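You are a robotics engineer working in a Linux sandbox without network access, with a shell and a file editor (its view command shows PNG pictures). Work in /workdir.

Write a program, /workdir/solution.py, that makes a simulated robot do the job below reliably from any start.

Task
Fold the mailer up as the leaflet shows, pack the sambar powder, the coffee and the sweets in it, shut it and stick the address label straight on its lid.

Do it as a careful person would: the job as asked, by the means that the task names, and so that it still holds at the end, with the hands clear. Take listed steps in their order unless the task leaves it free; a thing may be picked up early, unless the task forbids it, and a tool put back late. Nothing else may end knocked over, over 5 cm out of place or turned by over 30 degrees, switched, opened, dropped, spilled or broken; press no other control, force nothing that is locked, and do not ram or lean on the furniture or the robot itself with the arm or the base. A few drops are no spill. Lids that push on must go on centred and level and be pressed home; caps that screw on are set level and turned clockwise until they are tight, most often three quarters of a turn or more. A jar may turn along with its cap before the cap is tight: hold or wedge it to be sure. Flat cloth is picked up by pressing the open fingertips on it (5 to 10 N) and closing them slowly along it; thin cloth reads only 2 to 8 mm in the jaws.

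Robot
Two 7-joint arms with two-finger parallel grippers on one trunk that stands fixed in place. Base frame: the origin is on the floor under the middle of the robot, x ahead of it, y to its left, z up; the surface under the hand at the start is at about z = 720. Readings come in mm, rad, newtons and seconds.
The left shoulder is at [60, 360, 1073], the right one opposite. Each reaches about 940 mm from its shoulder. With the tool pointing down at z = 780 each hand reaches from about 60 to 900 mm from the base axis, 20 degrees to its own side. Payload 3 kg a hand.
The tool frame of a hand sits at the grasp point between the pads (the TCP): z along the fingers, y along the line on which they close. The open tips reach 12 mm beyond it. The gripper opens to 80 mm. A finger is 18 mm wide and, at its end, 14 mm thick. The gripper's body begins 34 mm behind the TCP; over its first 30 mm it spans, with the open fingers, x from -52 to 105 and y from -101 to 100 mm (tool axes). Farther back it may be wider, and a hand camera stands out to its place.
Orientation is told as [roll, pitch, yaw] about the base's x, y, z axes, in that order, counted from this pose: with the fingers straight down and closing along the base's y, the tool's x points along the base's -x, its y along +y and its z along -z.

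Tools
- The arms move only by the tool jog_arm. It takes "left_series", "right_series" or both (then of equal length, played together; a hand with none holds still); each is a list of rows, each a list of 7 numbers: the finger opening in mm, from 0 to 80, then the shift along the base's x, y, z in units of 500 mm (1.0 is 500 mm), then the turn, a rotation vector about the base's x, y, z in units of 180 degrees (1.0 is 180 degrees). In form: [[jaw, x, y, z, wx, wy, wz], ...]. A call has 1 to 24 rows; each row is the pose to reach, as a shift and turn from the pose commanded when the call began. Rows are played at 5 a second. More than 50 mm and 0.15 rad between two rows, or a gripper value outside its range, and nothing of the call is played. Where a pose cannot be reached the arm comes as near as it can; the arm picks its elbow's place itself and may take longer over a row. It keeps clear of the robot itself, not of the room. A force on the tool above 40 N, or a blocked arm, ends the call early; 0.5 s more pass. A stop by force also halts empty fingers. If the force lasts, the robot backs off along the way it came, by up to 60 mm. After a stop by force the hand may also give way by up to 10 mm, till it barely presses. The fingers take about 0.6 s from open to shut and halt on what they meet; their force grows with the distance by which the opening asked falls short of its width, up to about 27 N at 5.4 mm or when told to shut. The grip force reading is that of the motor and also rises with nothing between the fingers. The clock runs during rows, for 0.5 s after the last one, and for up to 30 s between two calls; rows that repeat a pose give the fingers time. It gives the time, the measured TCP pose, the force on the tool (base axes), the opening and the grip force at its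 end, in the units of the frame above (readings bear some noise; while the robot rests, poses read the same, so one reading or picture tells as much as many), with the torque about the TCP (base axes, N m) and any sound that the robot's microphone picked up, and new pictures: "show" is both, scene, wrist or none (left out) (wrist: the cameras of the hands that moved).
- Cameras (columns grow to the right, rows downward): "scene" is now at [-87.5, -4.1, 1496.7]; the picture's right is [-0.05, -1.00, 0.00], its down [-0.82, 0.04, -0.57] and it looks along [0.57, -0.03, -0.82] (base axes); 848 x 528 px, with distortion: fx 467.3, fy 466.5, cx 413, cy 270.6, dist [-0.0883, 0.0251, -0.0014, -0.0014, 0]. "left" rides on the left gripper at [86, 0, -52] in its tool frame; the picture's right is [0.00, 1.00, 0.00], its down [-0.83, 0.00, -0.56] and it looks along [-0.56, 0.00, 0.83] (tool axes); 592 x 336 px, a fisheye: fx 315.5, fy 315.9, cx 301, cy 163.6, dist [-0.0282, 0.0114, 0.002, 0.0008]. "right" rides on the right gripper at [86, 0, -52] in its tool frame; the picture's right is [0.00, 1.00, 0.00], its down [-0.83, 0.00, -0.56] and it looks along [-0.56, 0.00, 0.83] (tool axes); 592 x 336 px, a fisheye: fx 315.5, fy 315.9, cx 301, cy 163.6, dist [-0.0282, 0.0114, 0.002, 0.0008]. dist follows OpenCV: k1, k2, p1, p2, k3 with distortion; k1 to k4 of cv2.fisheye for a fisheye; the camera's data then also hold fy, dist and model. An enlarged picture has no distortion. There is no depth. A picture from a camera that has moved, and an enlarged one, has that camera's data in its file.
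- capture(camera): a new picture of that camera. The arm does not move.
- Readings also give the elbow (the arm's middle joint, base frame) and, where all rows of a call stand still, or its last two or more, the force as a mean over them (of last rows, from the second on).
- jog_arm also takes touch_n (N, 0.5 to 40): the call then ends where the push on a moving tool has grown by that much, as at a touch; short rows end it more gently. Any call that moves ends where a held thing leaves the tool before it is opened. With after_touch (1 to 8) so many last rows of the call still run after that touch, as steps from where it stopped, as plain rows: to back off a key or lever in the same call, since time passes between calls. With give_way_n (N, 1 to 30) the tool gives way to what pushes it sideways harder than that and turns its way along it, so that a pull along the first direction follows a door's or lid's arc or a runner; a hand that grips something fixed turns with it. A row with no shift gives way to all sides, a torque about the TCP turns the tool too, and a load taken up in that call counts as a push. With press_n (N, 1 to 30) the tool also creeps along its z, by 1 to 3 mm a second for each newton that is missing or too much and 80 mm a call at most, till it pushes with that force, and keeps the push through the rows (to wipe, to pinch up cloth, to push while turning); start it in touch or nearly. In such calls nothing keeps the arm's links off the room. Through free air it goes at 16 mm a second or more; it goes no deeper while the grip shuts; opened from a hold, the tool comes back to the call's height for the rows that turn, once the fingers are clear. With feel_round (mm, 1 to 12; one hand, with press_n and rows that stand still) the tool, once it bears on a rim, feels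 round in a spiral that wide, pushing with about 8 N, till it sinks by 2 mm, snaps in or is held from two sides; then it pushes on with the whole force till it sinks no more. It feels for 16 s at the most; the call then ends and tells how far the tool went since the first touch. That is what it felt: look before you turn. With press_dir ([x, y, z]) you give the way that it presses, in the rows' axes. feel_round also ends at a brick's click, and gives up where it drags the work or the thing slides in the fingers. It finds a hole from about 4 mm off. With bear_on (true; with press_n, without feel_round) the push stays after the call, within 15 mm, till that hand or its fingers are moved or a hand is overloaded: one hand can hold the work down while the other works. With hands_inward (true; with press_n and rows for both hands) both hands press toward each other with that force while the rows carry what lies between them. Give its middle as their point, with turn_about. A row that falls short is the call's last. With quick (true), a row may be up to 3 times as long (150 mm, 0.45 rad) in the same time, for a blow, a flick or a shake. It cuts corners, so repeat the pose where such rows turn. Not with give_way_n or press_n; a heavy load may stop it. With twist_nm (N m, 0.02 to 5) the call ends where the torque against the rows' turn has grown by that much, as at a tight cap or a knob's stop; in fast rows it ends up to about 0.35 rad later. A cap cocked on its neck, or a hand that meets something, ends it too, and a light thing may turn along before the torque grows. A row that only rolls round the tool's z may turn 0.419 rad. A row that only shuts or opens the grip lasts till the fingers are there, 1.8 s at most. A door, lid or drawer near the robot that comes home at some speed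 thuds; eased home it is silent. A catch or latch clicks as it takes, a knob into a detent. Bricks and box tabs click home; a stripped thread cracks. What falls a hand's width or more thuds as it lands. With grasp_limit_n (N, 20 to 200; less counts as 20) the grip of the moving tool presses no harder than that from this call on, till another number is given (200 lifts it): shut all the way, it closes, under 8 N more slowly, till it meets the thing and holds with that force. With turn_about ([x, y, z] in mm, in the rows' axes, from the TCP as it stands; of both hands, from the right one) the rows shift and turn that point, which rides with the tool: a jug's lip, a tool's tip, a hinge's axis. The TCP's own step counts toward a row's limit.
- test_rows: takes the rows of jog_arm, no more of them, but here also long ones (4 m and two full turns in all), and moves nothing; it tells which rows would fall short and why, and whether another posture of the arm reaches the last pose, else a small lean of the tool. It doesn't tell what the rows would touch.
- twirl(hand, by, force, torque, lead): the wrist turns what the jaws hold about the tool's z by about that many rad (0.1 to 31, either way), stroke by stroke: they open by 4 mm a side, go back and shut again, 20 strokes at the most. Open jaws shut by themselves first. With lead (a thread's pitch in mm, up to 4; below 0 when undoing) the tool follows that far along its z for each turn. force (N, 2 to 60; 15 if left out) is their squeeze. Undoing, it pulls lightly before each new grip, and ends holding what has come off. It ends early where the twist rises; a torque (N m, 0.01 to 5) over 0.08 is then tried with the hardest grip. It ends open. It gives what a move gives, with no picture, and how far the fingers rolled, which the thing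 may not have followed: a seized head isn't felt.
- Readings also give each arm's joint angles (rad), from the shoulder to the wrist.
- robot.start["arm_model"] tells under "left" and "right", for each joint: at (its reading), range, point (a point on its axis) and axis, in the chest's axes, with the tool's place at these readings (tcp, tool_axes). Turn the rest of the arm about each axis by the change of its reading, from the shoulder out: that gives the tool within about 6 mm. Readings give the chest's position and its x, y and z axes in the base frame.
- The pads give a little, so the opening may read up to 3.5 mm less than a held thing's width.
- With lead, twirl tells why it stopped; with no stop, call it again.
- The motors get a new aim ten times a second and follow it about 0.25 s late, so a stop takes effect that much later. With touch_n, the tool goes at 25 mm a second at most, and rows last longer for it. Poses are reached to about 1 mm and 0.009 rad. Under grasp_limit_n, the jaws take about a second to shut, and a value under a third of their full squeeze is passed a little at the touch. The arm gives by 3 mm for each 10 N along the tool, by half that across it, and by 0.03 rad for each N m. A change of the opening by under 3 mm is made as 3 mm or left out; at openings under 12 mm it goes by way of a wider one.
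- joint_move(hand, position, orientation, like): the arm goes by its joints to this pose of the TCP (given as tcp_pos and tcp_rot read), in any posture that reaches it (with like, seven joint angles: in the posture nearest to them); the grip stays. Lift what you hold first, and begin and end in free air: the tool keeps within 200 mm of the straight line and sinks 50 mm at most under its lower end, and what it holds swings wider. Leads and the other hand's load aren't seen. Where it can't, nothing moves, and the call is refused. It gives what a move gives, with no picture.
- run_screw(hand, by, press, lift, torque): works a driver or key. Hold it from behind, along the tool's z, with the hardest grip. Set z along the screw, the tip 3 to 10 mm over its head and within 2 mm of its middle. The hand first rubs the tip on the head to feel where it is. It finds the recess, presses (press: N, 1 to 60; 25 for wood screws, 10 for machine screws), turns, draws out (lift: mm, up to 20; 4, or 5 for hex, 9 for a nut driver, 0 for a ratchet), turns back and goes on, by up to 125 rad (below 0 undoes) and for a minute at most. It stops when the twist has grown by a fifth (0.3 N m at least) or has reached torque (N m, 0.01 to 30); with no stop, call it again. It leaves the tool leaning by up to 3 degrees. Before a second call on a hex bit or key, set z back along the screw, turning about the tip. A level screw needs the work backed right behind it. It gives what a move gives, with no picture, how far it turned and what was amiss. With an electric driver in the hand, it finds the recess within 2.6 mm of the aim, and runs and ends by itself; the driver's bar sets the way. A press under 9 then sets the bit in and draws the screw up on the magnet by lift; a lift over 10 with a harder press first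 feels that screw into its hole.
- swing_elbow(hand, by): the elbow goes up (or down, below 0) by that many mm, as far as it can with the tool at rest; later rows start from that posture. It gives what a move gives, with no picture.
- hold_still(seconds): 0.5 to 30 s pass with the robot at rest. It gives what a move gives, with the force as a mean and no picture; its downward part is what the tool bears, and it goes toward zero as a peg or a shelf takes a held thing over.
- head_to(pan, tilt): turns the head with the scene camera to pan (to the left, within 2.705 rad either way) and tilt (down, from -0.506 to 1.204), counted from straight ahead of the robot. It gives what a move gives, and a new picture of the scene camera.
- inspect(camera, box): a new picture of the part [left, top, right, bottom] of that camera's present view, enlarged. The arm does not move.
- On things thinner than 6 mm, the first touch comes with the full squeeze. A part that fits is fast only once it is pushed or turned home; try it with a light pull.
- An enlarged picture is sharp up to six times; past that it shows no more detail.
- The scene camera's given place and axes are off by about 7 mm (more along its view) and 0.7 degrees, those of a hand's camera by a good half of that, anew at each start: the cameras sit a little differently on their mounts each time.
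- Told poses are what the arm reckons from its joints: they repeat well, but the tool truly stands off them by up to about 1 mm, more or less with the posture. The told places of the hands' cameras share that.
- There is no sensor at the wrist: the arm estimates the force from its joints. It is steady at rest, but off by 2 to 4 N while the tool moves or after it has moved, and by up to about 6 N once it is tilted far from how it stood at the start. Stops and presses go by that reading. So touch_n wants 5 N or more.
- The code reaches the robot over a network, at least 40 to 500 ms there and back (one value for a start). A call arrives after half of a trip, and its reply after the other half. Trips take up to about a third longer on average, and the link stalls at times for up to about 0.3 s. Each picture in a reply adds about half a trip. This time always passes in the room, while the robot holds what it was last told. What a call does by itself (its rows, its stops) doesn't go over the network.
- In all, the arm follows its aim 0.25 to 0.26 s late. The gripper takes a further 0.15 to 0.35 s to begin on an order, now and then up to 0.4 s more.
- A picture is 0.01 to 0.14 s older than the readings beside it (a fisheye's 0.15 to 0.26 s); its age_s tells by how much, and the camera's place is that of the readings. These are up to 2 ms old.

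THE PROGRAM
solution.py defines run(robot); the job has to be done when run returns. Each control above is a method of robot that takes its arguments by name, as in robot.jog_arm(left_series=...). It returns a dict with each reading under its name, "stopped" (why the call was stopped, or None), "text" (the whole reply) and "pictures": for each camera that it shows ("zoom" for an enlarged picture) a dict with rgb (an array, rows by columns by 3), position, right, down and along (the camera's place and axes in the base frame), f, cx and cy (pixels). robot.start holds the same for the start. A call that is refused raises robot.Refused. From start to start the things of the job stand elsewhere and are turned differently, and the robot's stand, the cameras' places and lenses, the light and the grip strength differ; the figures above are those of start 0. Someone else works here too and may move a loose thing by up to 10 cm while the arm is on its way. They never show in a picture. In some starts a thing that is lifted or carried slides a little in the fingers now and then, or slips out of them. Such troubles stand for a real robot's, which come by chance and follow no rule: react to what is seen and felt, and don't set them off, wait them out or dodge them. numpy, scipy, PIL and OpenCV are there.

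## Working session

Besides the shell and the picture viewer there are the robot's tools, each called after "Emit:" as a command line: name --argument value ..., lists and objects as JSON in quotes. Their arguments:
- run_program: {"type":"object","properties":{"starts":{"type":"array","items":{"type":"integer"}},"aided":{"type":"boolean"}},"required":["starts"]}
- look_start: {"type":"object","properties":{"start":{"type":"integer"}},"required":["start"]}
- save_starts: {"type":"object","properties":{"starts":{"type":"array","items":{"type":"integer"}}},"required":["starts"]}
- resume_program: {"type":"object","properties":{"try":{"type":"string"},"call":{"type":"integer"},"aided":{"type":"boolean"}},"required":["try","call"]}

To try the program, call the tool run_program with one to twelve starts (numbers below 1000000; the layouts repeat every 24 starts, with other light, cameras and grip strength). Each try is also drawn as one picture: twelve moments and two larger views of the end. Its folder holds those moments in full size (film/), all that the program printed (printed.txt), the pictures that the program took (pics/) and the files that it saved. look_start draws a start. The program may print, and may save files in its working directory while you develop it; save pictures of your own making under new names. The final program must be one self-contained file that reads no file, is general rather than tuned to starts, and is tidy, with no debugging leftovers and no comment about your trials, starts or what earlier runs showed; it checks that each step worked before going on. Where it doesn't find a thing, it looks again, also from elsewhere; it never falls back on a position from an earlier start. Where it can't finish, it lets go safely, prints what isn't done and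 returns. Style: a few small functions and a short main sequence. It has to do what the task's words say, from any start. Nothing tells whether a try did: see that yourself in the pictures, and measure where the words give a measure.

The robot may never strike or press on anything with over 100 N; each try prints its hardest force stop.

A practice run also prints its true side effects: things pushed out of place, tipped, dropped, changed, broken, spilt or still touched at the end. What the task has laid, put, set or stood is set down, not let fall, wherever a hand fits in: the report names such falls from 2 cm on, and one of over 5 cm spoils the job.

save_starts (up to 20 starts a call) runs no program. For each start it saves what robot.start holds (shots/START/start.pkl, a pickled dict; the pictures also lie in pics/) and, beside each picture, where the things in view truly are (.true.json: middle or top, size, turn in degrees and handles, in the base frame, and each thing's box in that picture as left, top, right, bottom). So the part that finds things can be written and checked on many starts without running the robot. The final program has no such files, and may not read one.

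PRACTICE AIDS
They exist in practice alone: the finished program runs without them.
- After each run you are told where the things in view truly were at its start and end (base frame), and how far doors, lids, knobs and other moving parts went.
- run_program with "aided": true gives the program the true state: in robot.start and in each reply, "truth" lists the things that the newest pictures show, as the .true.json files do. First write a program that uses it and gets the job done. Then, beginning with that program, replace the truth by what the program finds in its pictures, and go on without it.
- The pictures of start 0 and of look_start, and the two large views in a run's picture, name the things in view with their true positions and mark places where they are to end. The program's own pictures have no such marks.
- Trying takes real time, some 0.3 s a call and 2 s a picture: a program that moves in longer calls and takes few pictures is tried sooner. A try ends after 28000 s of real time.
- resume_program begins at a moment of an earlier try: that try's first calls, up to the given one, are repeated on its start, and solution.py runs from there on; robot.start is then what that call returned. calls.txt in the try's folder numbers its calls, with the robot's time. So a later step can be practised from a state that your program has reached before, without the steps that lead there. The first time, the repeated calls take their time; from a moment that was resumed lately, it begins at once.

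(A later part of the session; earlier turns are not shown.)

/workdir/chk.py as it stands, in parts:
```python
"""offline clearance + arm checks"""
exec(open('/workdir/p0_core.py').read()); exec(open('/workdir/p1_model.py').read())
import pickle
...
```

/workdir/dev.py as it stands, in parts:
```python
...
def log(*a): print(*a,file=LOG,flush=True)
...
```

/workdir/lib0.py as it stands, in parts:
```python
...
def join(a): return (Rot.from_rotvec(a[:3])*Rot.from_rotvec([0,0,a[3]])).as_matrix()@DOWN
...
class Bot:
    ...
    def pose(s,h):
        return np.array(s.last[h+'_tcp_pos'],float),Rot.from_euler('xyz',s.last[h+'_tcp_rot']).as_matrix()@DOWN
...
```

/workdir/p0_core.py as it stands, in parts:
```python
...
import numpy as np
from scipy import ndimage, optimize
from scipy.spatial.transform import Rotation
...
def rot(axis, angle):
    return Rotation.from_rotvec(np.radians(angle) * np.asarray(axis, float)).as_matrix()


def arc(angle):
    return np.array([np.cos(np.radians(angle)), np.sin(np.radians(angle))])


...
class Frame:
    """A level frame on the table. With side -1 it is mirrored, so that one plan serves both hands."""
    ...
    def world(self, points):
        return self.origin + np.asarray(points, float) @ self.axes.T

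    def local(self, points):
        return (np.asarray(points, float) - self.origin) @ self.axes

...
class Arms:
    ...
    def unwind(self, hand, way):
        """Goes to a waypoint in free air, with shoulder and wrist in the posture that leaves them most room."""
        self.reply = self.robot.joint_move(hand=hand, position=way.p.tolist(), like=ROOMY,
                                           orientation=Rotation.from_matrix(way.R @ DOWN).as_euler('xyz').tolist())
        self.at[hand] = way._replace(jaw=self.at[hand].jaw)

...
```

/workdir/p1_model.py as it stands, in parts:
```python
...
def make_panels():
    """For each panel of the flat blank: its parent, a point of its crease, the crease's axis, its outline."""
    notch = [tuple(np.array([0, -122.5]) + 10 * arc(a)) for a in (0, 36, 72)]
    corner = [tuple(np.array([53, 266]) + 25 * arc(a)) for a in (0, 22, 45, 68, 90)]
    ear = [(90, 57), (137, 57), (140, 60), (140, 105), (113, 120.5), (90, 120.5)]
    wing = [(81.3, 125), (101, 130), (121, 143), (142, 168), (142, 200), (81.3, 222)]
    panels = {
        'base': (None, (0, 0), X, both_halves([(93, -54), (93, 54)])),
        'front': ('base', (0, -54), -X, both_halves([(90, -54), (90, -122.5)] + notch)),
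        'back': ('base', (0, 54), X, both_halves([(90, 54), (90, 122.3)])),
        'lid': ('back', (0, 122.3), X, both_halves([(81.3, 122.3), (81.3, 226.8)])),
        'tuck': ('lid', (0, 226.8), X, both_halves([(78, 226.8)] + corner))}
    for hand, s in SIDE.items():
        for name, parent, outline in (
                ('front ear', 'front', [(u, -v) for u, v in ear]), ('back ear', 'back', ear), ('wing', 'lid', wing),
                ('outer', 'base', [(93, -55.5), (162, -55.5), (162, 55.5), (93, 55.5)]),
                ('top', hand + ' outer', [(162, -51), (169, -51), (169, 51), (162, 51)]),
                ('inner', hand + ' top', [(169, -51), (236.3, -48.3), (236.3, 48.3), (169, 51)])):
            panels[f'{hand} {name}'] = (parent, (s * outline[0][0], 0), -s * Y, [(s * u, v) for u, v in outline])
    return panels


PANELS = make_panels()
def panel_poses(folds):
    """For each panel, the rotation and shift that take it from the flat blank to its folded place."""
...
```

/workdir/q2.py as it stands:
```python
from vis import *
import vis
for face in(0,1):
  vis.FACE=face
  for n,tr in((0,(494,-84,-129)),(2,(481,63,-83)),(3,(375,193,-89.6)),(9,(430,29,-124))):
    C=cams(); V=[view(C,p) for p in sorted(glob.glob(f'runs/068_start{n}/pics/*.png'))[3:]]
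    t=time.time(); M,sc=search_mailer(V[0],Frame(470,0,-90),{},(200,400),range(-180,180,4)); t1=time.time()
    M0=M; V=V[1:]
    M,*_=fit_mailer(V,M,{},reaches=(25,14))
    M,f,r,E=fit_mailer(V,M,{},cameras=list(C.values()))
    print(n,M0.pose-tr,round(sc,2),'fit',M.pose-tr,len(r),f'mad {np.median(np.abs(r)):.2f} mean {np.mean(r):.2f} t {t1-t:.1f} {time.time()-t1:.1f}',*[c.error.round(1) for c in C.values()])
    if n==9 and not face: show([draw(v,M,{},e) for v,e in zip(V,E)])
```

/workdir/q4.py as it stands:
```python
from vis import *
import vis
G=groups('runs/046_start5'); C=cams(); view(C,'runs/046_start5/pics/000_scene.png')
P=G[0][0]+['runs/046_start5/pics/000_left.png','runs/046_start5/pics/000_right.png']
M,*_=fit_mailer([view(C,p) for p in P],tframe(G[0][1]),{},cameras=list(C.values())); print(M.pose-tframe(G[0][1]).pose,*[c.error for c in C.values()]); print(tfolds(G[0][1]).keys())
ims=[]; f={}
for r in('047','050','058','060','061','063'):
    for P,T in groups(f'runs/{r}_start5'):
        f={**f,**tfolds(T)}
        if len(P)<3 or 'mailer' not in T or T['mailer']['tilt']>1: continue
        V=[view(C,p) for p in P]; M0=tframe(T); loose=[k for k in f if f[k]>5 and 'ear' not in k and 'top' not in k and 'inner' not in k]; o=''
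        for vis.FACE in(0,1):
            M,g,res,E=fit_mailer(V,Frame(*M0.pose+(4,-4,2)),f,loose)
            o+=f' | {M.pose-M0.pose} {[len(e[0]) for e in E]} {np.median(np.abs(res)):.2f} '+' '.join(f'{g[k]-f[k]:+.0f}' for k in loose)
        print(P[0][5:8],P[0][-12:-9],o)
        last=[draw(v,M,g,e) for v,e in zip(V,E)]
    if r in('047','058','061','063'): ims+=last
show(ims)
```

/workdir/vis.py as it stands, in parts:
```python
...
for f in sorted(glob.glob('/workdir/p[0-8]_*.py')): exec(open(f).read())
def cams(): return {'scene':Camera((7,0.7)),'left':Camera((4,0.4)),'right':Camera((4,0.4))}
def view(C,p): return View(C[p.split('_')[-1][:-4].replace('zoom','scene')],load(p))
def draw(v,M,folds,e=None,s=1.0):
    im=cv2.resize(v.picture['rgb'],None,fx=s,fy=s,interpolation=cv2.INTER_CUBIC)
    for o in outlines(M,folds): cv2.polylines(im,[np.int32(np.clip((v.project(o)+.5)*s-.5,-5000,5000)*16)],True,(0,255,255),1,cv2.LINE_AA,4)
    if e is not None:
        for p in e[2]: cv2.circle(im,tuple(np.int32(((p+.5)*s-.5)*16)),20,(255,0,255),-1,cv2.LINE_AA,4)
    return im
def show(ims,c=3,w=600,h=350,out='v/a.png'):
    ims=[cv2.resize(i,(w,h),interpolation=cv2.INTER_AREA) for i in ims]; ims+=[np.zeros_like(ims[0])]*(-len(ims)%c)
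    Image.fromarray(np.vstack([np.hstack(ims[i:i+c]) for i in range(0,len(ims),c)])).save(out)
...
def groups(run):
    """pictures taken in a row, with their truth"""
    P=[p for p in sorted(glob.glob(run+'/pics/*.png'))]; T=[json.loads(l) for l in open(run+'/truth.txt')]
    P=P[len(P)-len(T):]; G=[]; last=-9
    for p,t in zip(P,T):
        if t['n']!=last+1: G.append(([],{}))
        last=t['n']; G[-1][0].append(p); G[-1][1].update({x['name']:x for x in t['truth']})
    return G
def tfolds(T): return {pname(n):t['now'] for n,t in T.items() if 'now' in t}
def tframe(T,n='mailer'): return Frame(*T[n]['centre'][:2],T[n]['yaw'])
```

View /workdir/v/a.png

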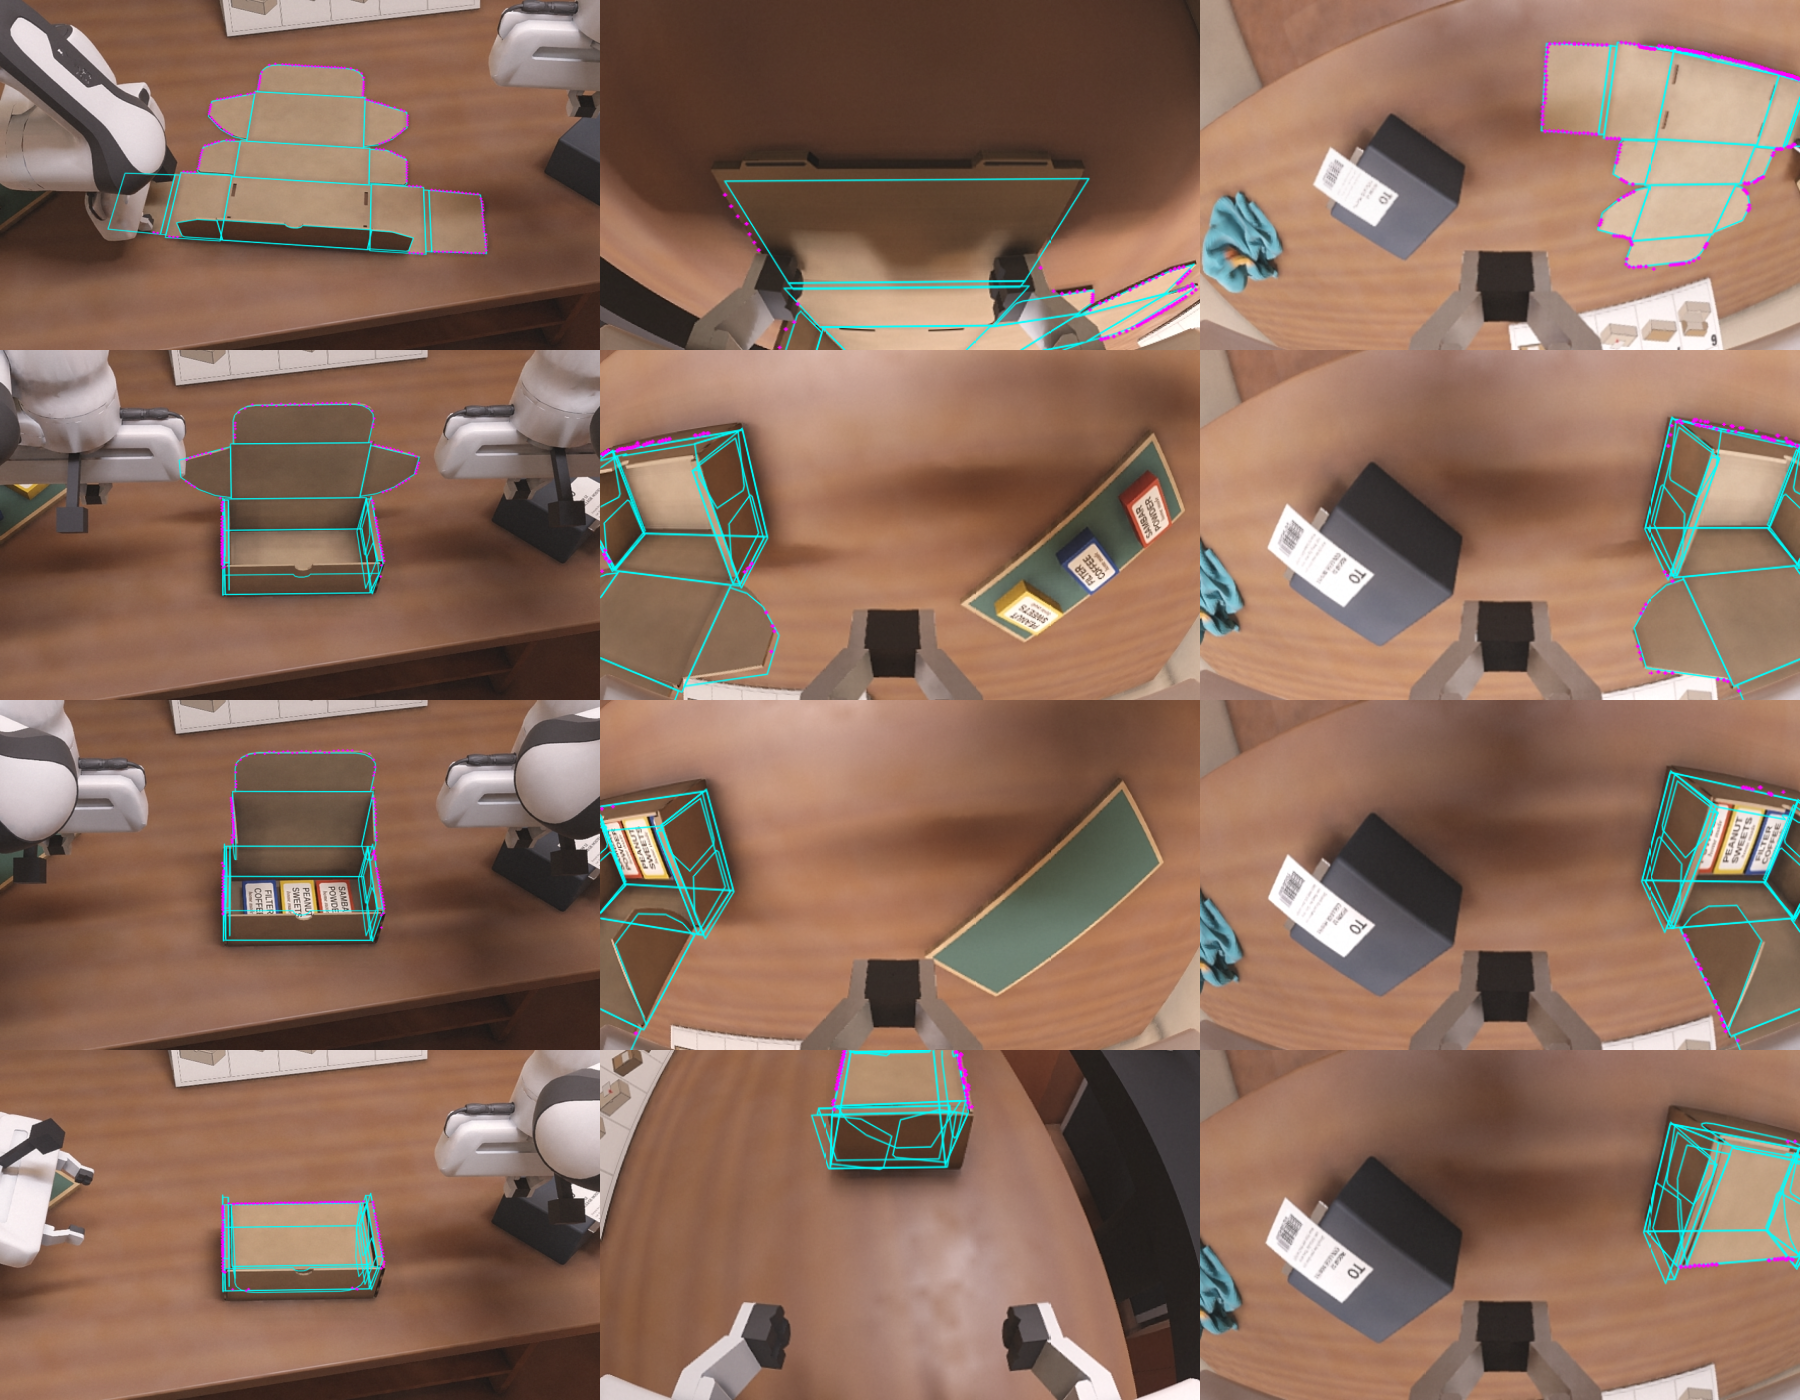

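```bash
cd /workdir && python3 - <<'E'
s=open('p1_model.py').read()
s=s.replace("    notch = [tuple(np.array([0, -122.5]) + 10 * arc(a)) for a in (0, 36, 72)]\n","").replace(" + notch)",")")
s=s.replace("for a in (0, 22, 45, 68, 90)","for a in (0, 30, 60, 90)").replace("np.array([53, 266]) + 25 * arc(a)","np.array([55, 268]) + 23 * arc(a)")
s+='''

def rims(name):
    """A panel's rims in the flat blank, each as its two ends and the way outward."""
    corners = np.insert(np.array(PANELS[name][3], float), 2, 1.5, 1)
    for a, b in zip(corners, np.roll(corners, -1, 0)):
        out = np.cross(b - a, Z) / np.linalg.norm(b - a)
        yield a, b, out * np.sign(out @ (a - corners.mean(0)))


FACES = {name: np.array([(*Z, 3), (*-Z, 0)] + [(*out, out @ a) for a, _, out in rims(name)]) for name in PANELS}
MARKS = np.array([(number, *point, *np.cross(Z, out)) for number, name in enumerate(PANELS) for a, b, out in rims(name)
                  for point in np.linspace(a, b, int(np.linalg.norm(b - a) / 6) + 2)[1:-1]])


def placed(M, poses, marks):
    """Where marks on the rims lie in the room, and which way the rims run there."""
    R, t = (np.array(part)[marks[:, 0].astype(int)] for part in zip(*(poses[name] for name in PANELS)))
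    return M.world(np.einsum('nij,nj->ni', R, marks[:, 1:4]) + t), np.einsum('nij,nj->ni', R, marks[:, 4:]) @ M.axes.T


def cast(M, poses, eye, targets):
    """Follows rays from the eye: at what share of the way to its target each meets card, and the tone that it sees."""
    eye, rays = M.local(eye), (targets - eye).reshape(-1, 3) @ M.axes
    share, tones = np.full(len(rays), np.inf), np.zeros((len(rays), 2))
    for name, faces in FACES.items():
        normals = faces[:, :3] @ poses[name][0].T
        rates = normals @ rays.T + 1e-9
        meets = (faces[:, 3] + normals @ (poses[name][1] - eye))[:, None] / rates
        entries = np.where(rates < 0, meets, 0)
        hit = entries.max(0) < np.minimum(share, np.where(rates > 0, meets, np.inf).min(0))
        shaded = np.array([INSIDE] + [OUTSIDE] * (len(faces) - 1))
        share[hit] = entries[:, hit].max(0)
        tones[hit] = (shaded + (LIT - shaded) * normals[:, 2:].clip(0))[entries[:, hit].argmax(0)]
    return share.reshape(targets.shape[:-1]), tones.reshape(*targets.shape[:-1], 2)
'''
s=s.replace("FACES = {","LIT, INSIDE, OUTSIDE = np.array([[0.55, 0.45], [0.4, -0.25], [0.1, -0.6]])     # card's hue and brightness, from the table's\nFACES = {")
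open('p1_model.py','w').write(s)
E
cat > p2_vision.py <<'E'


# ---------------------------------------------------------------- seeing

class Camera:
    """What is learnt about a camera: how it sits on its mount, and the colour that it sees in the table."""

    def __init__(self, doubt):
        self.doubt, self.error, self.wood = np.repeat(doubt, 3), np.zeros(6), None


class View:
    """A picture as hue, brightness and warmth, each counted from the table's."""

    def __init__(self, camera, picture):
        self.camera, self.picture, self.eye = camera, picture, np.array(picture['position'], float)
        r, g, b = np.log(cv2.GaussianBlur(picture['rgb'].astype(np.float32), (0, 0), 0.8) + 4).transpose(2, 0, 1)
        self.colours = np.dstack([4 * (2 * g - r - b), g, r - b])
        if camera.wood is None:
            seen = self.from_above(self.colours, Frame(540, 0, -90), 0, (500, 220), 5, np.nan).reshape(-1, 3)
            warm = np.median(seen[seen[:, 2] > np.nanmedian(seen[:, 2])], axis=0)
            camera.wood = np.median(seen[(np.abs(seen - warm) < (0.3, 1, 0.2)).all(1)], axis=0)
        self.colours -= camera.wood
        self.brown = np.float32((np.abs(self.colours[..., 0]) < 1) & (np.abs(self.colours[..., 2]) < 0.35))

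    def project(self, points):
        picture, error = self.picture, self.camera.error
        axes = np.array([picture['right'], picture['down'], picture['along']])
        q = ((points - self.eye) @ axes.T - error[:3]) @ rot(error[3:], 1)
        flat = q[..., :2] / np.maximum(q[..., 2:], 1)
        if 'dist' in picture:
            r = np.linalg.norm(flat, axis=-1, keepdims=True) + 1e-9
            bent = np.arctan(r) if picture['model'] == 'fisheye' else r
            flat = flat * bent / r * (1 + picture['dist'][0] * bent ** 2 + picture['dist'][1] * bent ** 4)
        return flat * (picture['f'], picture.get('fy', picture['f'])) + (picture['cx'], picture['cy'])

    def from_above(self, image, F, z, half, step, beyond=0.0):
        """The image laid out on a level plane round a frame's origin: columns go along u, rows along v."""
        return sample(image, self.project(level_grid(F, z, half, step)), beyond)


def level_grid(F, z, half, step):
    u, v = np.meshgrid(*(np.arange(-h, h + step / 2, step) for h in half))
    return F.world(np.dstack([u, v, np.full(u.shape, z)]))


def sample(image, pixels, beyond=0.0):
    return cv2.remap(image, np.clip(pixels, -9, 9999).astype(np.float32), None, cv2.INTER_LINEAR, borderValue=(beyond,) * 3)


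Edges = namedtuple('Edges', 'marks pixels normals clearness')


def edges_seen(view, M, poses, reach, marks=MARKS):
    """Looks across each rim, up to reach pixels either way, for the change of tone that is expected there."""
    points, runs = placed(M, poses, marks)
    across = np.cross(runs, points - view.eye)
    pixels = view.project(points)
    normals = (view.project(points + across * 1e-3) - pixels) * 1e3
    scale = np.linalg.norm(normals, axis=1, keepdims=True) + 1e-9
    across, normals = across / scale, normals / scale
    share, expected = cast(M, poses, view.eye, points[:, None] + np.arange(-5, 5.1, 0.5)[:, None] * across[:, None])
    expected = ndimage.gaussian_filter1d(expected, 2, axis=1, order=1, mode='nearest')
    lines = pixels[:, None] + np.arange(-5 - reach, 5.1 + reach, 0.5)[:, None] * normals[:, None]
    seen = np.gradient(sample(view.colours, lines)[..., :2], axis=1)
    contrast = np.sum(expected ** 2, axis=(1, 2))
    match = np.einsum('nscw,nwc->ns', sliding_window_view(seen, 21, 1), expected) / (contrast[:, None] + 0.01)
    match *= sliding_window_view(sample(view.brown, lines), 21, 1).mean(2) > 0.85
    best = match.argmax(1)
    shown = (np.abs(share[:, 10] - 1) * np.linalg.norm(points - view.eye, axis=1) < 6) & (contrast > 0.015)
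    return Edges(marks, pixels + (best[:, None] / 2 - reach) * normals, normals, np.clip(4 * match.max(1) - 0.6, 0, 1) * shown)


def fit_mailer(views, M, folds, loose=(), cameras=(), reaches=(14, 8, 4, 3)):
    """Fits the mailer's pose and its loose folds, and the mounts of the given cameras, to the edges in the views."""
    expected = np.array([folds[name] for name in loose])

    def state(x):
        for camera, error in zip(cameras, x[3 + len(loose):].reshape(-1, 6)):
            camera.error = error
        return Frame(*x[:3]), {**folds, **dict(zip(loose, x[3:]))}

    def misfit(x):
        F, angles = state(x)
        poses = panel_poses(angles)
        return np.concatenate([np.sum((view.project(placed(F, poses, e.marks)[0]) - e.pixels) * e.normals, 1)
                               for view, e in zip(views, edges)])

    def doubts(x):
        return np.concatenate([(x[3:3 + len(loose)] - expected) / 4] + [2 * c.error / c.doubt for c in cameras])

    x = np.concatenate([M.pose, expected] + [camera.error for camera in cameras])
    for reach in reaches:
        F, angles = state(x)
        edges = [edges_seen(view, F, panel_poses(angles), reach) for view in views]
        edges = [Edges(*(part[e.clearness > 0] for part in e)) for e in edges]
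        for scale in (reach, reach / 3):
            weights = np.concatenate([e.clearness for e in edges]) / np.hypot(1, misfit(x) / scale)
            x = optimize.least_squares(lambda y: np.r_[weights * misfit(y), doubts(y), (y - x) / 100], x, method='lm', max_nfev=2 * len(x) + 2).x
    return *state(x), misfit(x), edges


def search_mailer(view, M, folds, half, turns):
    """The pose, within half of the given one, at which the mailer's tones best match the picture."""
    step, size, level, poses = 6, 360, Frame(*M.pose[:2], 0), panel_poses(folds)
    seen = view.from_above(view.colours[..., :2].clip(-0.7, 0.7) * view.brown[..., None], level, 0, np.add(half, size), step)
    found = []
    for yaw in M.pose[2] + np.asarray(turns):
        tones = cast(Frame(*M.pose[:2], yaw), poses, view.eye, level_grid(level, 0, (size, size), step))[1]
        _, score, _, place = cv2.minMaxLoc(cv2.matchTemplate(seen, np.float32(tones), cv2.TM_CCORR))
        found.append((score / np.sum(tones ** 2), *(M.pose[:2] + step * np.array(place) - half), yaw))
    return Frame(*max(found)[1:]), max(found)[0]
E
sed -i 's/^from scipy import ndimage, optimize/from numpy.lib.stride_tricks import sliding_window_view\nfrom scipy import ndimage, optimize/' p0_core.py
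python3 - <<'E'
s=open('/workdir/vis.py').read()
s=s.replace("for p in e[2]:","for p in e.pixels[e.clearness>0.3]:").replace("def cams()","""def outlines(M, folds):
    poses = panel_poses(folds)
    return [M.world(np.insert(np.array(panel[3], float), 2, 1.5, 1) @ poses[name][0].T + poses[name][1]) for name, panel in PANELS.items()]
def cams()""")
open('/workdir/vis.py','w').write(s)
E
sed -i 's/for face in(0,1)/for face in(0,)/' q2.py; sed -i 's/for vis.FACE in(0,1)/for vis.FACE in(0,)/' q4.py; python3 q2.py 2>&1| tail -4;python3 q4.py 2>&1| tail -32
```

```text
0 [10. 14. -1.] 0.82 fit [-0.49  0.46 -0.2 ] 2376 mad 0.48 mean 0.08 t 1.0 1.9 [ 6.5  2.9  5.  -0.   0.2  0.5] [-0.3  0.6 -1.8 -0.  -0.1  0.1] [ 1.  -1.9  3.   0.1 -0.5  0.1]
2 [11. 11.  1.] 0.82 fit [ 0.05  0.3  -0.45] 2417 mad 0.49 mean 0.09 t 0.9 2.0 [ 0.1  2.3 -4.7 -0.4  0.4  0.1] [ 2.3  3.   0.9 -0.6  0.1 -0.1] [-0.4 -0.1  3.7  0.1 -0.1  0.3]
3 [-21.    7.   -0.4] 0.81 fit [-0.3   0.41 -0.03] 2373 mad 0.48 mean 0.11 t 1.0 2.0 [-5.1 -1.1 21.2  0.9  0.7 -0.4] [-1.4 -0.1 -3.7  0.1 -0.2  0.3] [-1.  -1.6  3.1  0.4 -0.4  0.2]
9 [-4. 15. -2.] 0.85 fit [-0.03 -0.17 -0.04] 2315 mad 0.48 mean 0.11 t 1.0 1.9 [ 0.7 -1.9  6.3  0.1  0.6 -0.3] [-1.5  1.3  3.3 -0.  -0.4 -0.2] [ 2.1  1.7 12.8 -0.2  0.   0.1]
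[ 1.43 -3.09  0.28] [ 0.6   0.23  5.68  0.14  0.21 -0.23] [-0.07  0.05 -4.86  0.27  0.03  0.5 ] [ 0.15  3.68 -2.66 -0.2   0.12 -0.07]
dict_keys(['right inner', 'left inner', 'right top', 'right front ear', 'right outer', 'left top', 'left outer', 'right back ear'])
047 24_  | [ 1.25 -2.54  0.19] [146, 137, 51, 40] 0.49 -1
047 036  | [ 1.21 -2.32 -0.39] [245, 216, 209] 0.50 +0
047 053  | [ 0.44 -2.5  -0.22] [361, 44, 47] 0.87 -10
047 069  | [ 1.07 -2.47 -0.35] [363, 45, 249] 0.49 +0
050 081  | [ 0.38 -2.07 -0.34] [408, 14, 132] 0.70 -9 +0
050 093  | [ 1.1  -2.23  0.55] [417, 14, 179] 0.49 -0 +0
050 109  | [ 1.44 -2.78 -0.29] [410, 16, 232] 0.52 +0 -2
058 191  | [ 0.1  -3.12  0.23] [271, 255, 45] 1.34 -0 -1 +8
058 198  | [ 1.25 -2.07  0.35] [291, 220, 49] 1.07 +0 -0 +8
058 206  | [-0.22 -2.64 -0.24] [241, 288, 46] 1.55 -0 -1 +4
058 213  | [ 1.35 -2.49  0.55] [287, 277, 51] 1.58 +0 -2 +8
058 226  | [ 1.03 -3.99 -0.02] [225, 226, 183, 33] 0.57 +0 +0 +1 -1
058 241  | [ 1.2  -2.02  0.06] [255, 222, 45] 0.70 +0 -1 +8 -1
058 246  | [ 1.43 -1.69 -0.05] [405, 248, 230] 0.53 +0 -0 -0 +1
060 283  | [ 1.35 -1.58  0.02] [376, 133, 192] 0.55 +0 -1 -1 +1
060 296  | [ 1.39 -1.78  0.  ] [357, 117, 176] 0.52 +0 -0 -0 +1
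060 306  | [ 0.57 -1.73  1.14] [143, 14, 153] 0.96 +1 +0 -1 +5 +0
061 318  | [ 1.25 -1.74  0.27] [319, 200, 203] 0.72 +1 -1 -1 +0 -1
061 337  | [ 1.47 -2.16  0.03] [308, 209, 215] 0.53 +1 -1 -0 +0 -2 -3
063 354  | [ 1.64  0.47 -0.34] [331, 147, 250] 1.01 -0 +0 -2 +2 -2 +1 -0
063 365  | [ 0.93 -0.69 -0.14] [304, 117, 0] 1.13 -1 +1 -2 +1 +2 +1 +4 +2
063 369  | [1.16 0.01 0.22] [244, 163, 0] 1.79 +1 +1 -1 +1 -2 +1 -6 +1
063 373  | [ 1.29 -0.12  0.01] [234, 193, 0] 1.77 +2 +1 -1 +1 -4 +3 +8 +6
063 377  | [ 5.62 -1.39  1.8 ] [224, 199, 14] 1.93 +2 -1 -3 +0 -0 -3 -3 +4
063 386  | [ 1.83 -2.23 -0.71] [383, 168, 187] 0.64 +0 +0 +0 -0 +6 +0 -0 -0
```

View /workdir/v/a.png

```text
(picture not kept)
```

```bash
cd /workdir
ls -la p*.py vis.py
```

```text
-rw-r--r-- 1 agent agent  7341 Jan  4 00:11 p0_core.py
-rw-r--r-- 1 agent agent  4084 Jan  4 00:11 p1_model.py
-rw-r--r-- 1 agent agent  6135 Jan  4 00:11 p2_vision.py
-rw-r--r-- 1 agent agent 11019 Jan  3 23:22 p3_steps.py
-rw-r--r-- 1 agent agent  4334 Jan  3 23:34 p4_pack.py
-rw-r--r-- 1 agent agent  2278 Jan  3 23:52 p5_label.py
-rw-r--r-- 1 agent agent  2012 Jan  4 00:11 vis.py
```

```bash
cd /workdir && for r in 050 051 052 054 057 058 060 061 063; do echo "#### $r $(grep -o "'n': [0-9]*" runs/${r}_start5/solution.py | head -1)"; sed -n '/^def main/,$p' runs/${r}_start5/solution.py | tail -n +2 | cut -c1-220; done; cat jq.py
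```

```text
#### 050 'n': 30
    for h in SIDE: arms.unwind(h,hover(M.of(h),300,0,260))
    raise_back(arms,eyes,M); M=eyes.mailer(M,'raised')
    crease_back(arms,eyes,M); M=eyes.mailer(M,'BACK')
    fold_ears(arms,eyes,M,'right',78); M=eyes.mailer(M,'EARS')
#### 051 'n': 74
    trace(arms,eyes,M,3,60,0,70,['left'])
    fold_back_ear(arms,eyes,M,'right')
    fold_front_ear(arms,eyes,M,'right',78); M=eyes.mailer(M,'EARS')
#### 052 'n': 74
    fold_back_ear(arms,eyes,M,'right'); M=eyes.mailer(M,'BE')
    fold_front_ear(arms,eyes,M,'right'); M=eyes.mailer(M,'EARS')
    arms.move('left',lift_off(arms,'left'))
    hold_front(arms,M,'left'); M=eyes.mailer(M,'held')
    raise_side(arms,eyes,M,'right'); M=eyes.mailer(M,'RAISED')
    roll_side(arms,eyes,M,'right'); M=eyes.mailer(M,'ROLLED')
#### 054 'n': 74
    fold_back_ear(arms,eyes,M,'right'); arms.move('right',[hover(M)]); M=eyes.mailer(M,'BE')
    arms.move('left',lift_off(arms,'left'))
    hold_front(arms,M,'left'); M=eyes.mailer(M,'held')
    fold_front_ear(arms,eyes,M,'right'); M=eyes.mailer(M,'EARS')
    square_back(arms,eyes,M,'right'); M=eyes.mailer(M,'SQ')
    raise_side(arms,eyes,M,'right'); M=eyes.mailer(M,'RAISED')
    roll_side(arms,eyes,M,'right'); M=eyes.mailer(M,'ROLLED')
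#### 057 'n': 127
    F=M; hand='right'
    def at(z,lean,jaw,u=90,step=3): return F.way((u,-12,z+9),attitude(0,lean),jaw,step,(0,0,TIP-9))
    def pk(tag): eyes.peek(M,tag,u=60,half=70,cams=['left'])
    for z in (26,24,22,20):
        arms.move(hand,[at(z,0,0,step=1)]); pk(f'z{z}')
        if arms.force(hand)[2]>26: break
    arms.move(hand,[at(z,-2,0),at(z,-4,0),at(z,-6,0)]); pk('lean')
    arms.move(hand,[at(z,-6,13)]*3+[at(z,0,13)]); pk('13')
    arms.move(hand, arms.jaws(hand, 40, 40) + [at(34,0,40), at(110, 0, 40,step=25), hover(F)]); pk('off')
#### 058 'n': 149
    let_go(arms,M,'left')
    hold_front(arms,M,'right'); M=eyes.mailer(M,'held')
    goal=Frame(M.pose[0],M.pose[1]-70,-90)
    arms.move('right',[arms.raised('right',3,CREEP)]); arms.move('right',carried(arms.at['right'],M,goal)); arms.move('right',[arms.raised('right',-4,CREEP)])
    M=eyes.mailer(goal,'moved')
    fold_back_ear(arms,eyes,M,'left'); M=eyes.mailer(M,'BE')
    fold_front_ear(arms,eyes,M,'left'); M=eyes.mailer(M,'EARS')
    raise_side(arms,eyes,M,'left'); M=eyes.mailer(M,'RAISED')
    roll_side(arms,eyes,M,'left'); M=eyes.mailer(M,'ROLLED')
    let_go(arms,M,'right'); M=eyes.mailer(M,'BOX')
#### 060 'n': 221
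    arms.reply=arms.robot.swing_elbow(hand='left',by=130); log(arms.reply['left_elbow'],arms.reply['left_joint angles'])
    arms.robot.capture(camera='scene'); T=arms.robot.truth
    arms.move('left',[M.way((-280, -30, 130), UPRIGHT, 72)])
    for name,u in (('coffee',-46),('sweets',0)):
        t=T[name]; yaw=(t['yaw']-90-M.pose[2]+90)%180-90+M.pose[2]
        pick(arms,Frame(*t['centre'][:2],yaw)); log(name,arms.gap('left'),arms.force('left'))
        put(arms,eyes,M,u); M=eyes.mailer(M,'put')
        t=T[name]; log(M.local(t['centre']).round(),t['yaw'],t['tilt'])
    arms.move('left',[hover(M.of('left'))],grasp_limit_n=200)
    for hand in SIDE:
        hold_front(arms,M,OTHER[hand],*((55,15) if hand=='right' else (22,5))); fold_wing(arms,eyes,M,hand); let_go(arms,M,OTHER[hand]); M=eyes.mailer(M,'WING')
#### 061 'n': 249
    arms.move('left',[hover(M.of('left'))],grasp_limit_n=200)
    for hand in SIDE:
        hold_front(arms,M,OTHER[hand],22,5); fold_wing(arms,eyes,M,hand); let_go(arms,M,OTHER[hand]); M=eyes.mailer(M,'WING')
#### 063 'n': 285
    L=M.of('left')
    arms.move('left',[L.way((250,0,130),attitude(-90,60),80)])
    crease_tuck(arms,eyes,M); M=eyes.mailer(M,'TUCK')
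    shut_lid(arms,eyes,M); M=eyes.mailer(M,'SHUT')
import sys,json,glob,numpy as np
d=glob.glob('/workdir/runs/'+sys.argv[1]+'*')[0]; h=sys.argv[2]; last=None
for l in open(d+'/states.txt'):
    s=json.loads(l); q=np.round(s['q'][h],2)
    if last is None or abs(q-last).max()>float(sys.argv[3] if len(sys.argv)>3 else 0.15): print(s['n'],q,np.round(s['elbow'][h]),np.round(s[h][0])); last=q
```

```bash
cd /workdir && cat >> p2_vision.py <<'E'


def scan_fold(views, M, folds, name):
    """The angle of one fold at which most rims of the panels that it carries show."""
    carried = [name]
    for other, panel in PANELS.items():
        carried += [other] * (panel[0] in carried)
    marks = MARKS[np.isin(list(PANELS), carried)[MARKS[:, 0].astype(int)]]
    return max(range(-6, 130, 3), key=lambda angle: sum(
        edges_seen(view, M, panel_poses({**folds, name: angle}), 2, marks).clearness.sum() for view in views))
E
cat > q5.py <<'E'
from vis import *
G=groups('runs/046_start5'); C=cams(); view(C,'runs/046_start5/pics/000_scene.png')
P=G[0][0]+['runs/046_start5/pics/000_left.png','runs/046_start5/pics/000_right.png']
M,*_=fit_mailer([view(C,p) for p in P],tframe(G[0][1]),{},cameras=list(C.values()))
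f={}
for r in('047','050','051','052','053','058','061','063'):
    for P,T in groups(f'runs/{r}_start5'):
        f={**f,**tfolds(T)}
        if len(P)<3 or 'mailer' not in T or T['mailer']['tilt']>1: continue
        V=[view(C,p) for p in P]; M,*_=fit_mailer(V,tframe(T),f,reaches=(5,3)); t=time.time()
        K=['front','back','right back ear','right front ear','left back ear','left outer'] if r<'061' else ['left wing','right wing','tuck','lid']
        print(r,P[0][-12:-9],' '.join(f'{f.get(k,0):.0f}/{scan_fold(V,M,f,k)}' for k in K),f't={(time.time()-t)/len(K):.1f}')
E
python3 q5.py 2>&1| tail -32
```

```text
047 24_ 29/24 0/0 0/3 0/129 0/0 0/0 t=0.6
047 036 29/78 0/0 0/0 0/-6 0/0 -0/0 t=0.5
047 053 90/78 -0/0 0/0 0/-6 0/-3 -0/0 t=0.5
047 069 79/78 -0/0 0/0 0/-3 0/-3 -0/-3 t=0.5
050 081 78/78 68/57 0/0 0/-3 0/0 0/-3 t=0.5
050 093 78/78 85/84 -10/-6 0/0 -8/-3 0/-3 t=0.5
050 109 75/72 81/81 78/78 148/87 -8/-3 -0/-3 t=0.4
051 189 74/72 79/78 78/75 85/84 -8/-3 -0/-3 t=0.7
052 105 78/78 85/78 78/93 0/0 -8/-6 0/0 t=0.4
052 113 78/69 78/78 78/78 0/90 -8/-6 0/-3 t=0.4
052 119 90/90 77/78 77/78 88/90 -8/-6 0/0 t=0.4
052 133 90/90 76/75 89/78 88/9 -8/24 1/0 t=0.6
052 149 90/108 78/78 90/24 88/12 -8/-6 0/0 t=0.4
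053 146 90/90 85/84 90/75 88/9 -8/102 1/0 t=0.4
053 162 90/108 81/81 90/105 88/12 -8/123 1/0 t=0.5
058 191 90/90 88/87 90/96 90/126 -8/-6 0/0 t=0.4
058 198 90/90 88/87 90/117 90/123 -8/-6 0/0 t=0.5
058 206 90/93 89/87 90/120 90/123 90/96 0/0 t=0.5
058 213 90/93 89/90 90/96 90/129 90/93 0/0 t=0.5
058 226 90/117 89/90 90/27 90/126 90/93 90/48 t=0.6
058 241 90/111 89/90 90/93 90/129 90/81 90/90 t=0.5
058 246 90/75 89/90 90/99 90/105 90/78 90/90 t=0.5
061 318 1/3 94/93 1/3 -1/0 t=0.4
061 337 94/90 93/90 1/3 -1/0 t=0.4
063 354 94/93 93/93 32/33 1/81 t=0.4
063 365 94/90 93/90 118/123 15/51 t=0.4
063 369 94/78 93/81 118/102 36/87 t=0.4
063 373 94/81 93/81 118/75 46/87 t=0.4
063 377 94/120 93/60 118/66 59/60 t=0.4
063 386 94/69 93/69 90/84 89/90 t=0.4
```

```bash
cd /workdir && python3 - <<'E'
s=open('p2_vision.py').read()
s=s[:s.index('def scan_fold')]+'''def mismatch(view, M, folds):
    """How far the tones in a picture are from those of the mailer on a bare table."""
    tones = cast(M, panel_poses(folds), view.eye, view.spots)[1]
    return np.sum(np.abs(tones - view.tones).clip(0, 0.6))


def scan_fold(views, M, folds, name):
    """The angle of one fold that best matches the pictures."""
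    return min(range(0, 130, 5), key=lambda angle: sum(mismatch(view, M, {**folds, name: angle}) for view in views))
'''
s=s.replace("""< 0.35))

""","""< 0.35))
        rows, columns = np.mgrid[:g.shape[0]:5, :g.shape[1]:5]
        spots = self.eye + np.dstack([columns - picture['cx'], rows - picture['cy'], 0 * rows + picture['f']]) @ self.axes
        brown = sample(self.brown, self.project(spots)) > 0.9
        self.spots, self.tones = spots[brown], sample(self.colours, self.project(spots))[brown][:, :2]

""",1)
s=s.replace("""        axes = np.array([picture['right'], picture['down'], picture['along']])
""","").replace("@ axes.T","@ self.axes.T").replace("""        r, g, b =""","""        self.axes = np.array([picture['right'], picture['down'], picture['along']])
        r, g, b =""")
open('p2_vision.py','w').write(s)
E
python3 q5.py 2>&1| tail -32
```

```text
047 24_ 29/25 0/115 0/0 0/0 0/120 0/0 t=0.5
047 036 29/80 0/0 0/0 0/125 0/0 -0/0 t=0.4
047 053 90/80 -0/0 0/5 0/0 0/0 -0/0 t=0.4
047 069 79/80 -0/0 0/5 0/0 0/0 -0/0 t=0.4
050 081 78/80 68/60 0/5 0/0 0/5 0/5 t=0.4
050 093 78/80 85/65 -10/0 0/0 -8/0 0/0 t=0.4
050 109 75/75 81/55 78/75 148/75 -8/0 -0/0 t=0.4
051 189 74/75 79/55 78/75 85/85 -8/0 -0/0 t=0.8
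052 105 78/125 85/55 78/105 0/0 -8/0 0/0 t=0.4
052 113 78/65 78/55 78/75 0/75 -8/0 0/5 t=0.4
052 119 90/95 77/55 77/75 88/80 -8/70 0/45 t=0.4
052 133 90/95 76/50 89/75 88/100 -8/70 1/45 t=0.6
052 149 90/95 78/55 90/30 88/20 -8/70 0/45 t=0.4
053 146 90/125 85/60 90/75 88/105 -8/75 1/45 t=0.4
053 162 90/125 81/50 90/25 88/25 -8/70 1/45 t=0.4
058 191 90/90 88/75 90/65 90/40 -8/0 0/0 t=0.4
058 198 90/95 88/85 90/70 90/45 -8/0 0/0 t=0.4
058 206 90/115 89/85 90/70 90/45 90/95 0/120 t=0.4
058 213 90/105 89/80 90/70 90/45 90/80 0/0 t=0.4
058 226 90/105 89/70 90/75 90/50 90/90 90/45 t=0.6
058 241 90/105 89/80 90/70 90/40 90/85 90/90 t=0.4
058 246 90/105 89/70 90/85 90/115 90/90 90/90 t=0.4
061 318 1/0 94/95 1/0 -1/0 t=0.4
061 337 94/90 93/50 1/0 -1/0 t=0.4
063 354 94/85 93/95 32/30 1/0 t=0.4
063 365 94/80 93/125 118/125 15/15 t=0.4
063 369 94/80 93/85 118/115 36/30 t=0.4
063 373 94/80 93/85 118/105 46/35 t=0.4
063 377 94/95 93/75 118/115 59/50 t=0.4
063 386 94/125 93/85 90/70 89/95 t=0.4
```

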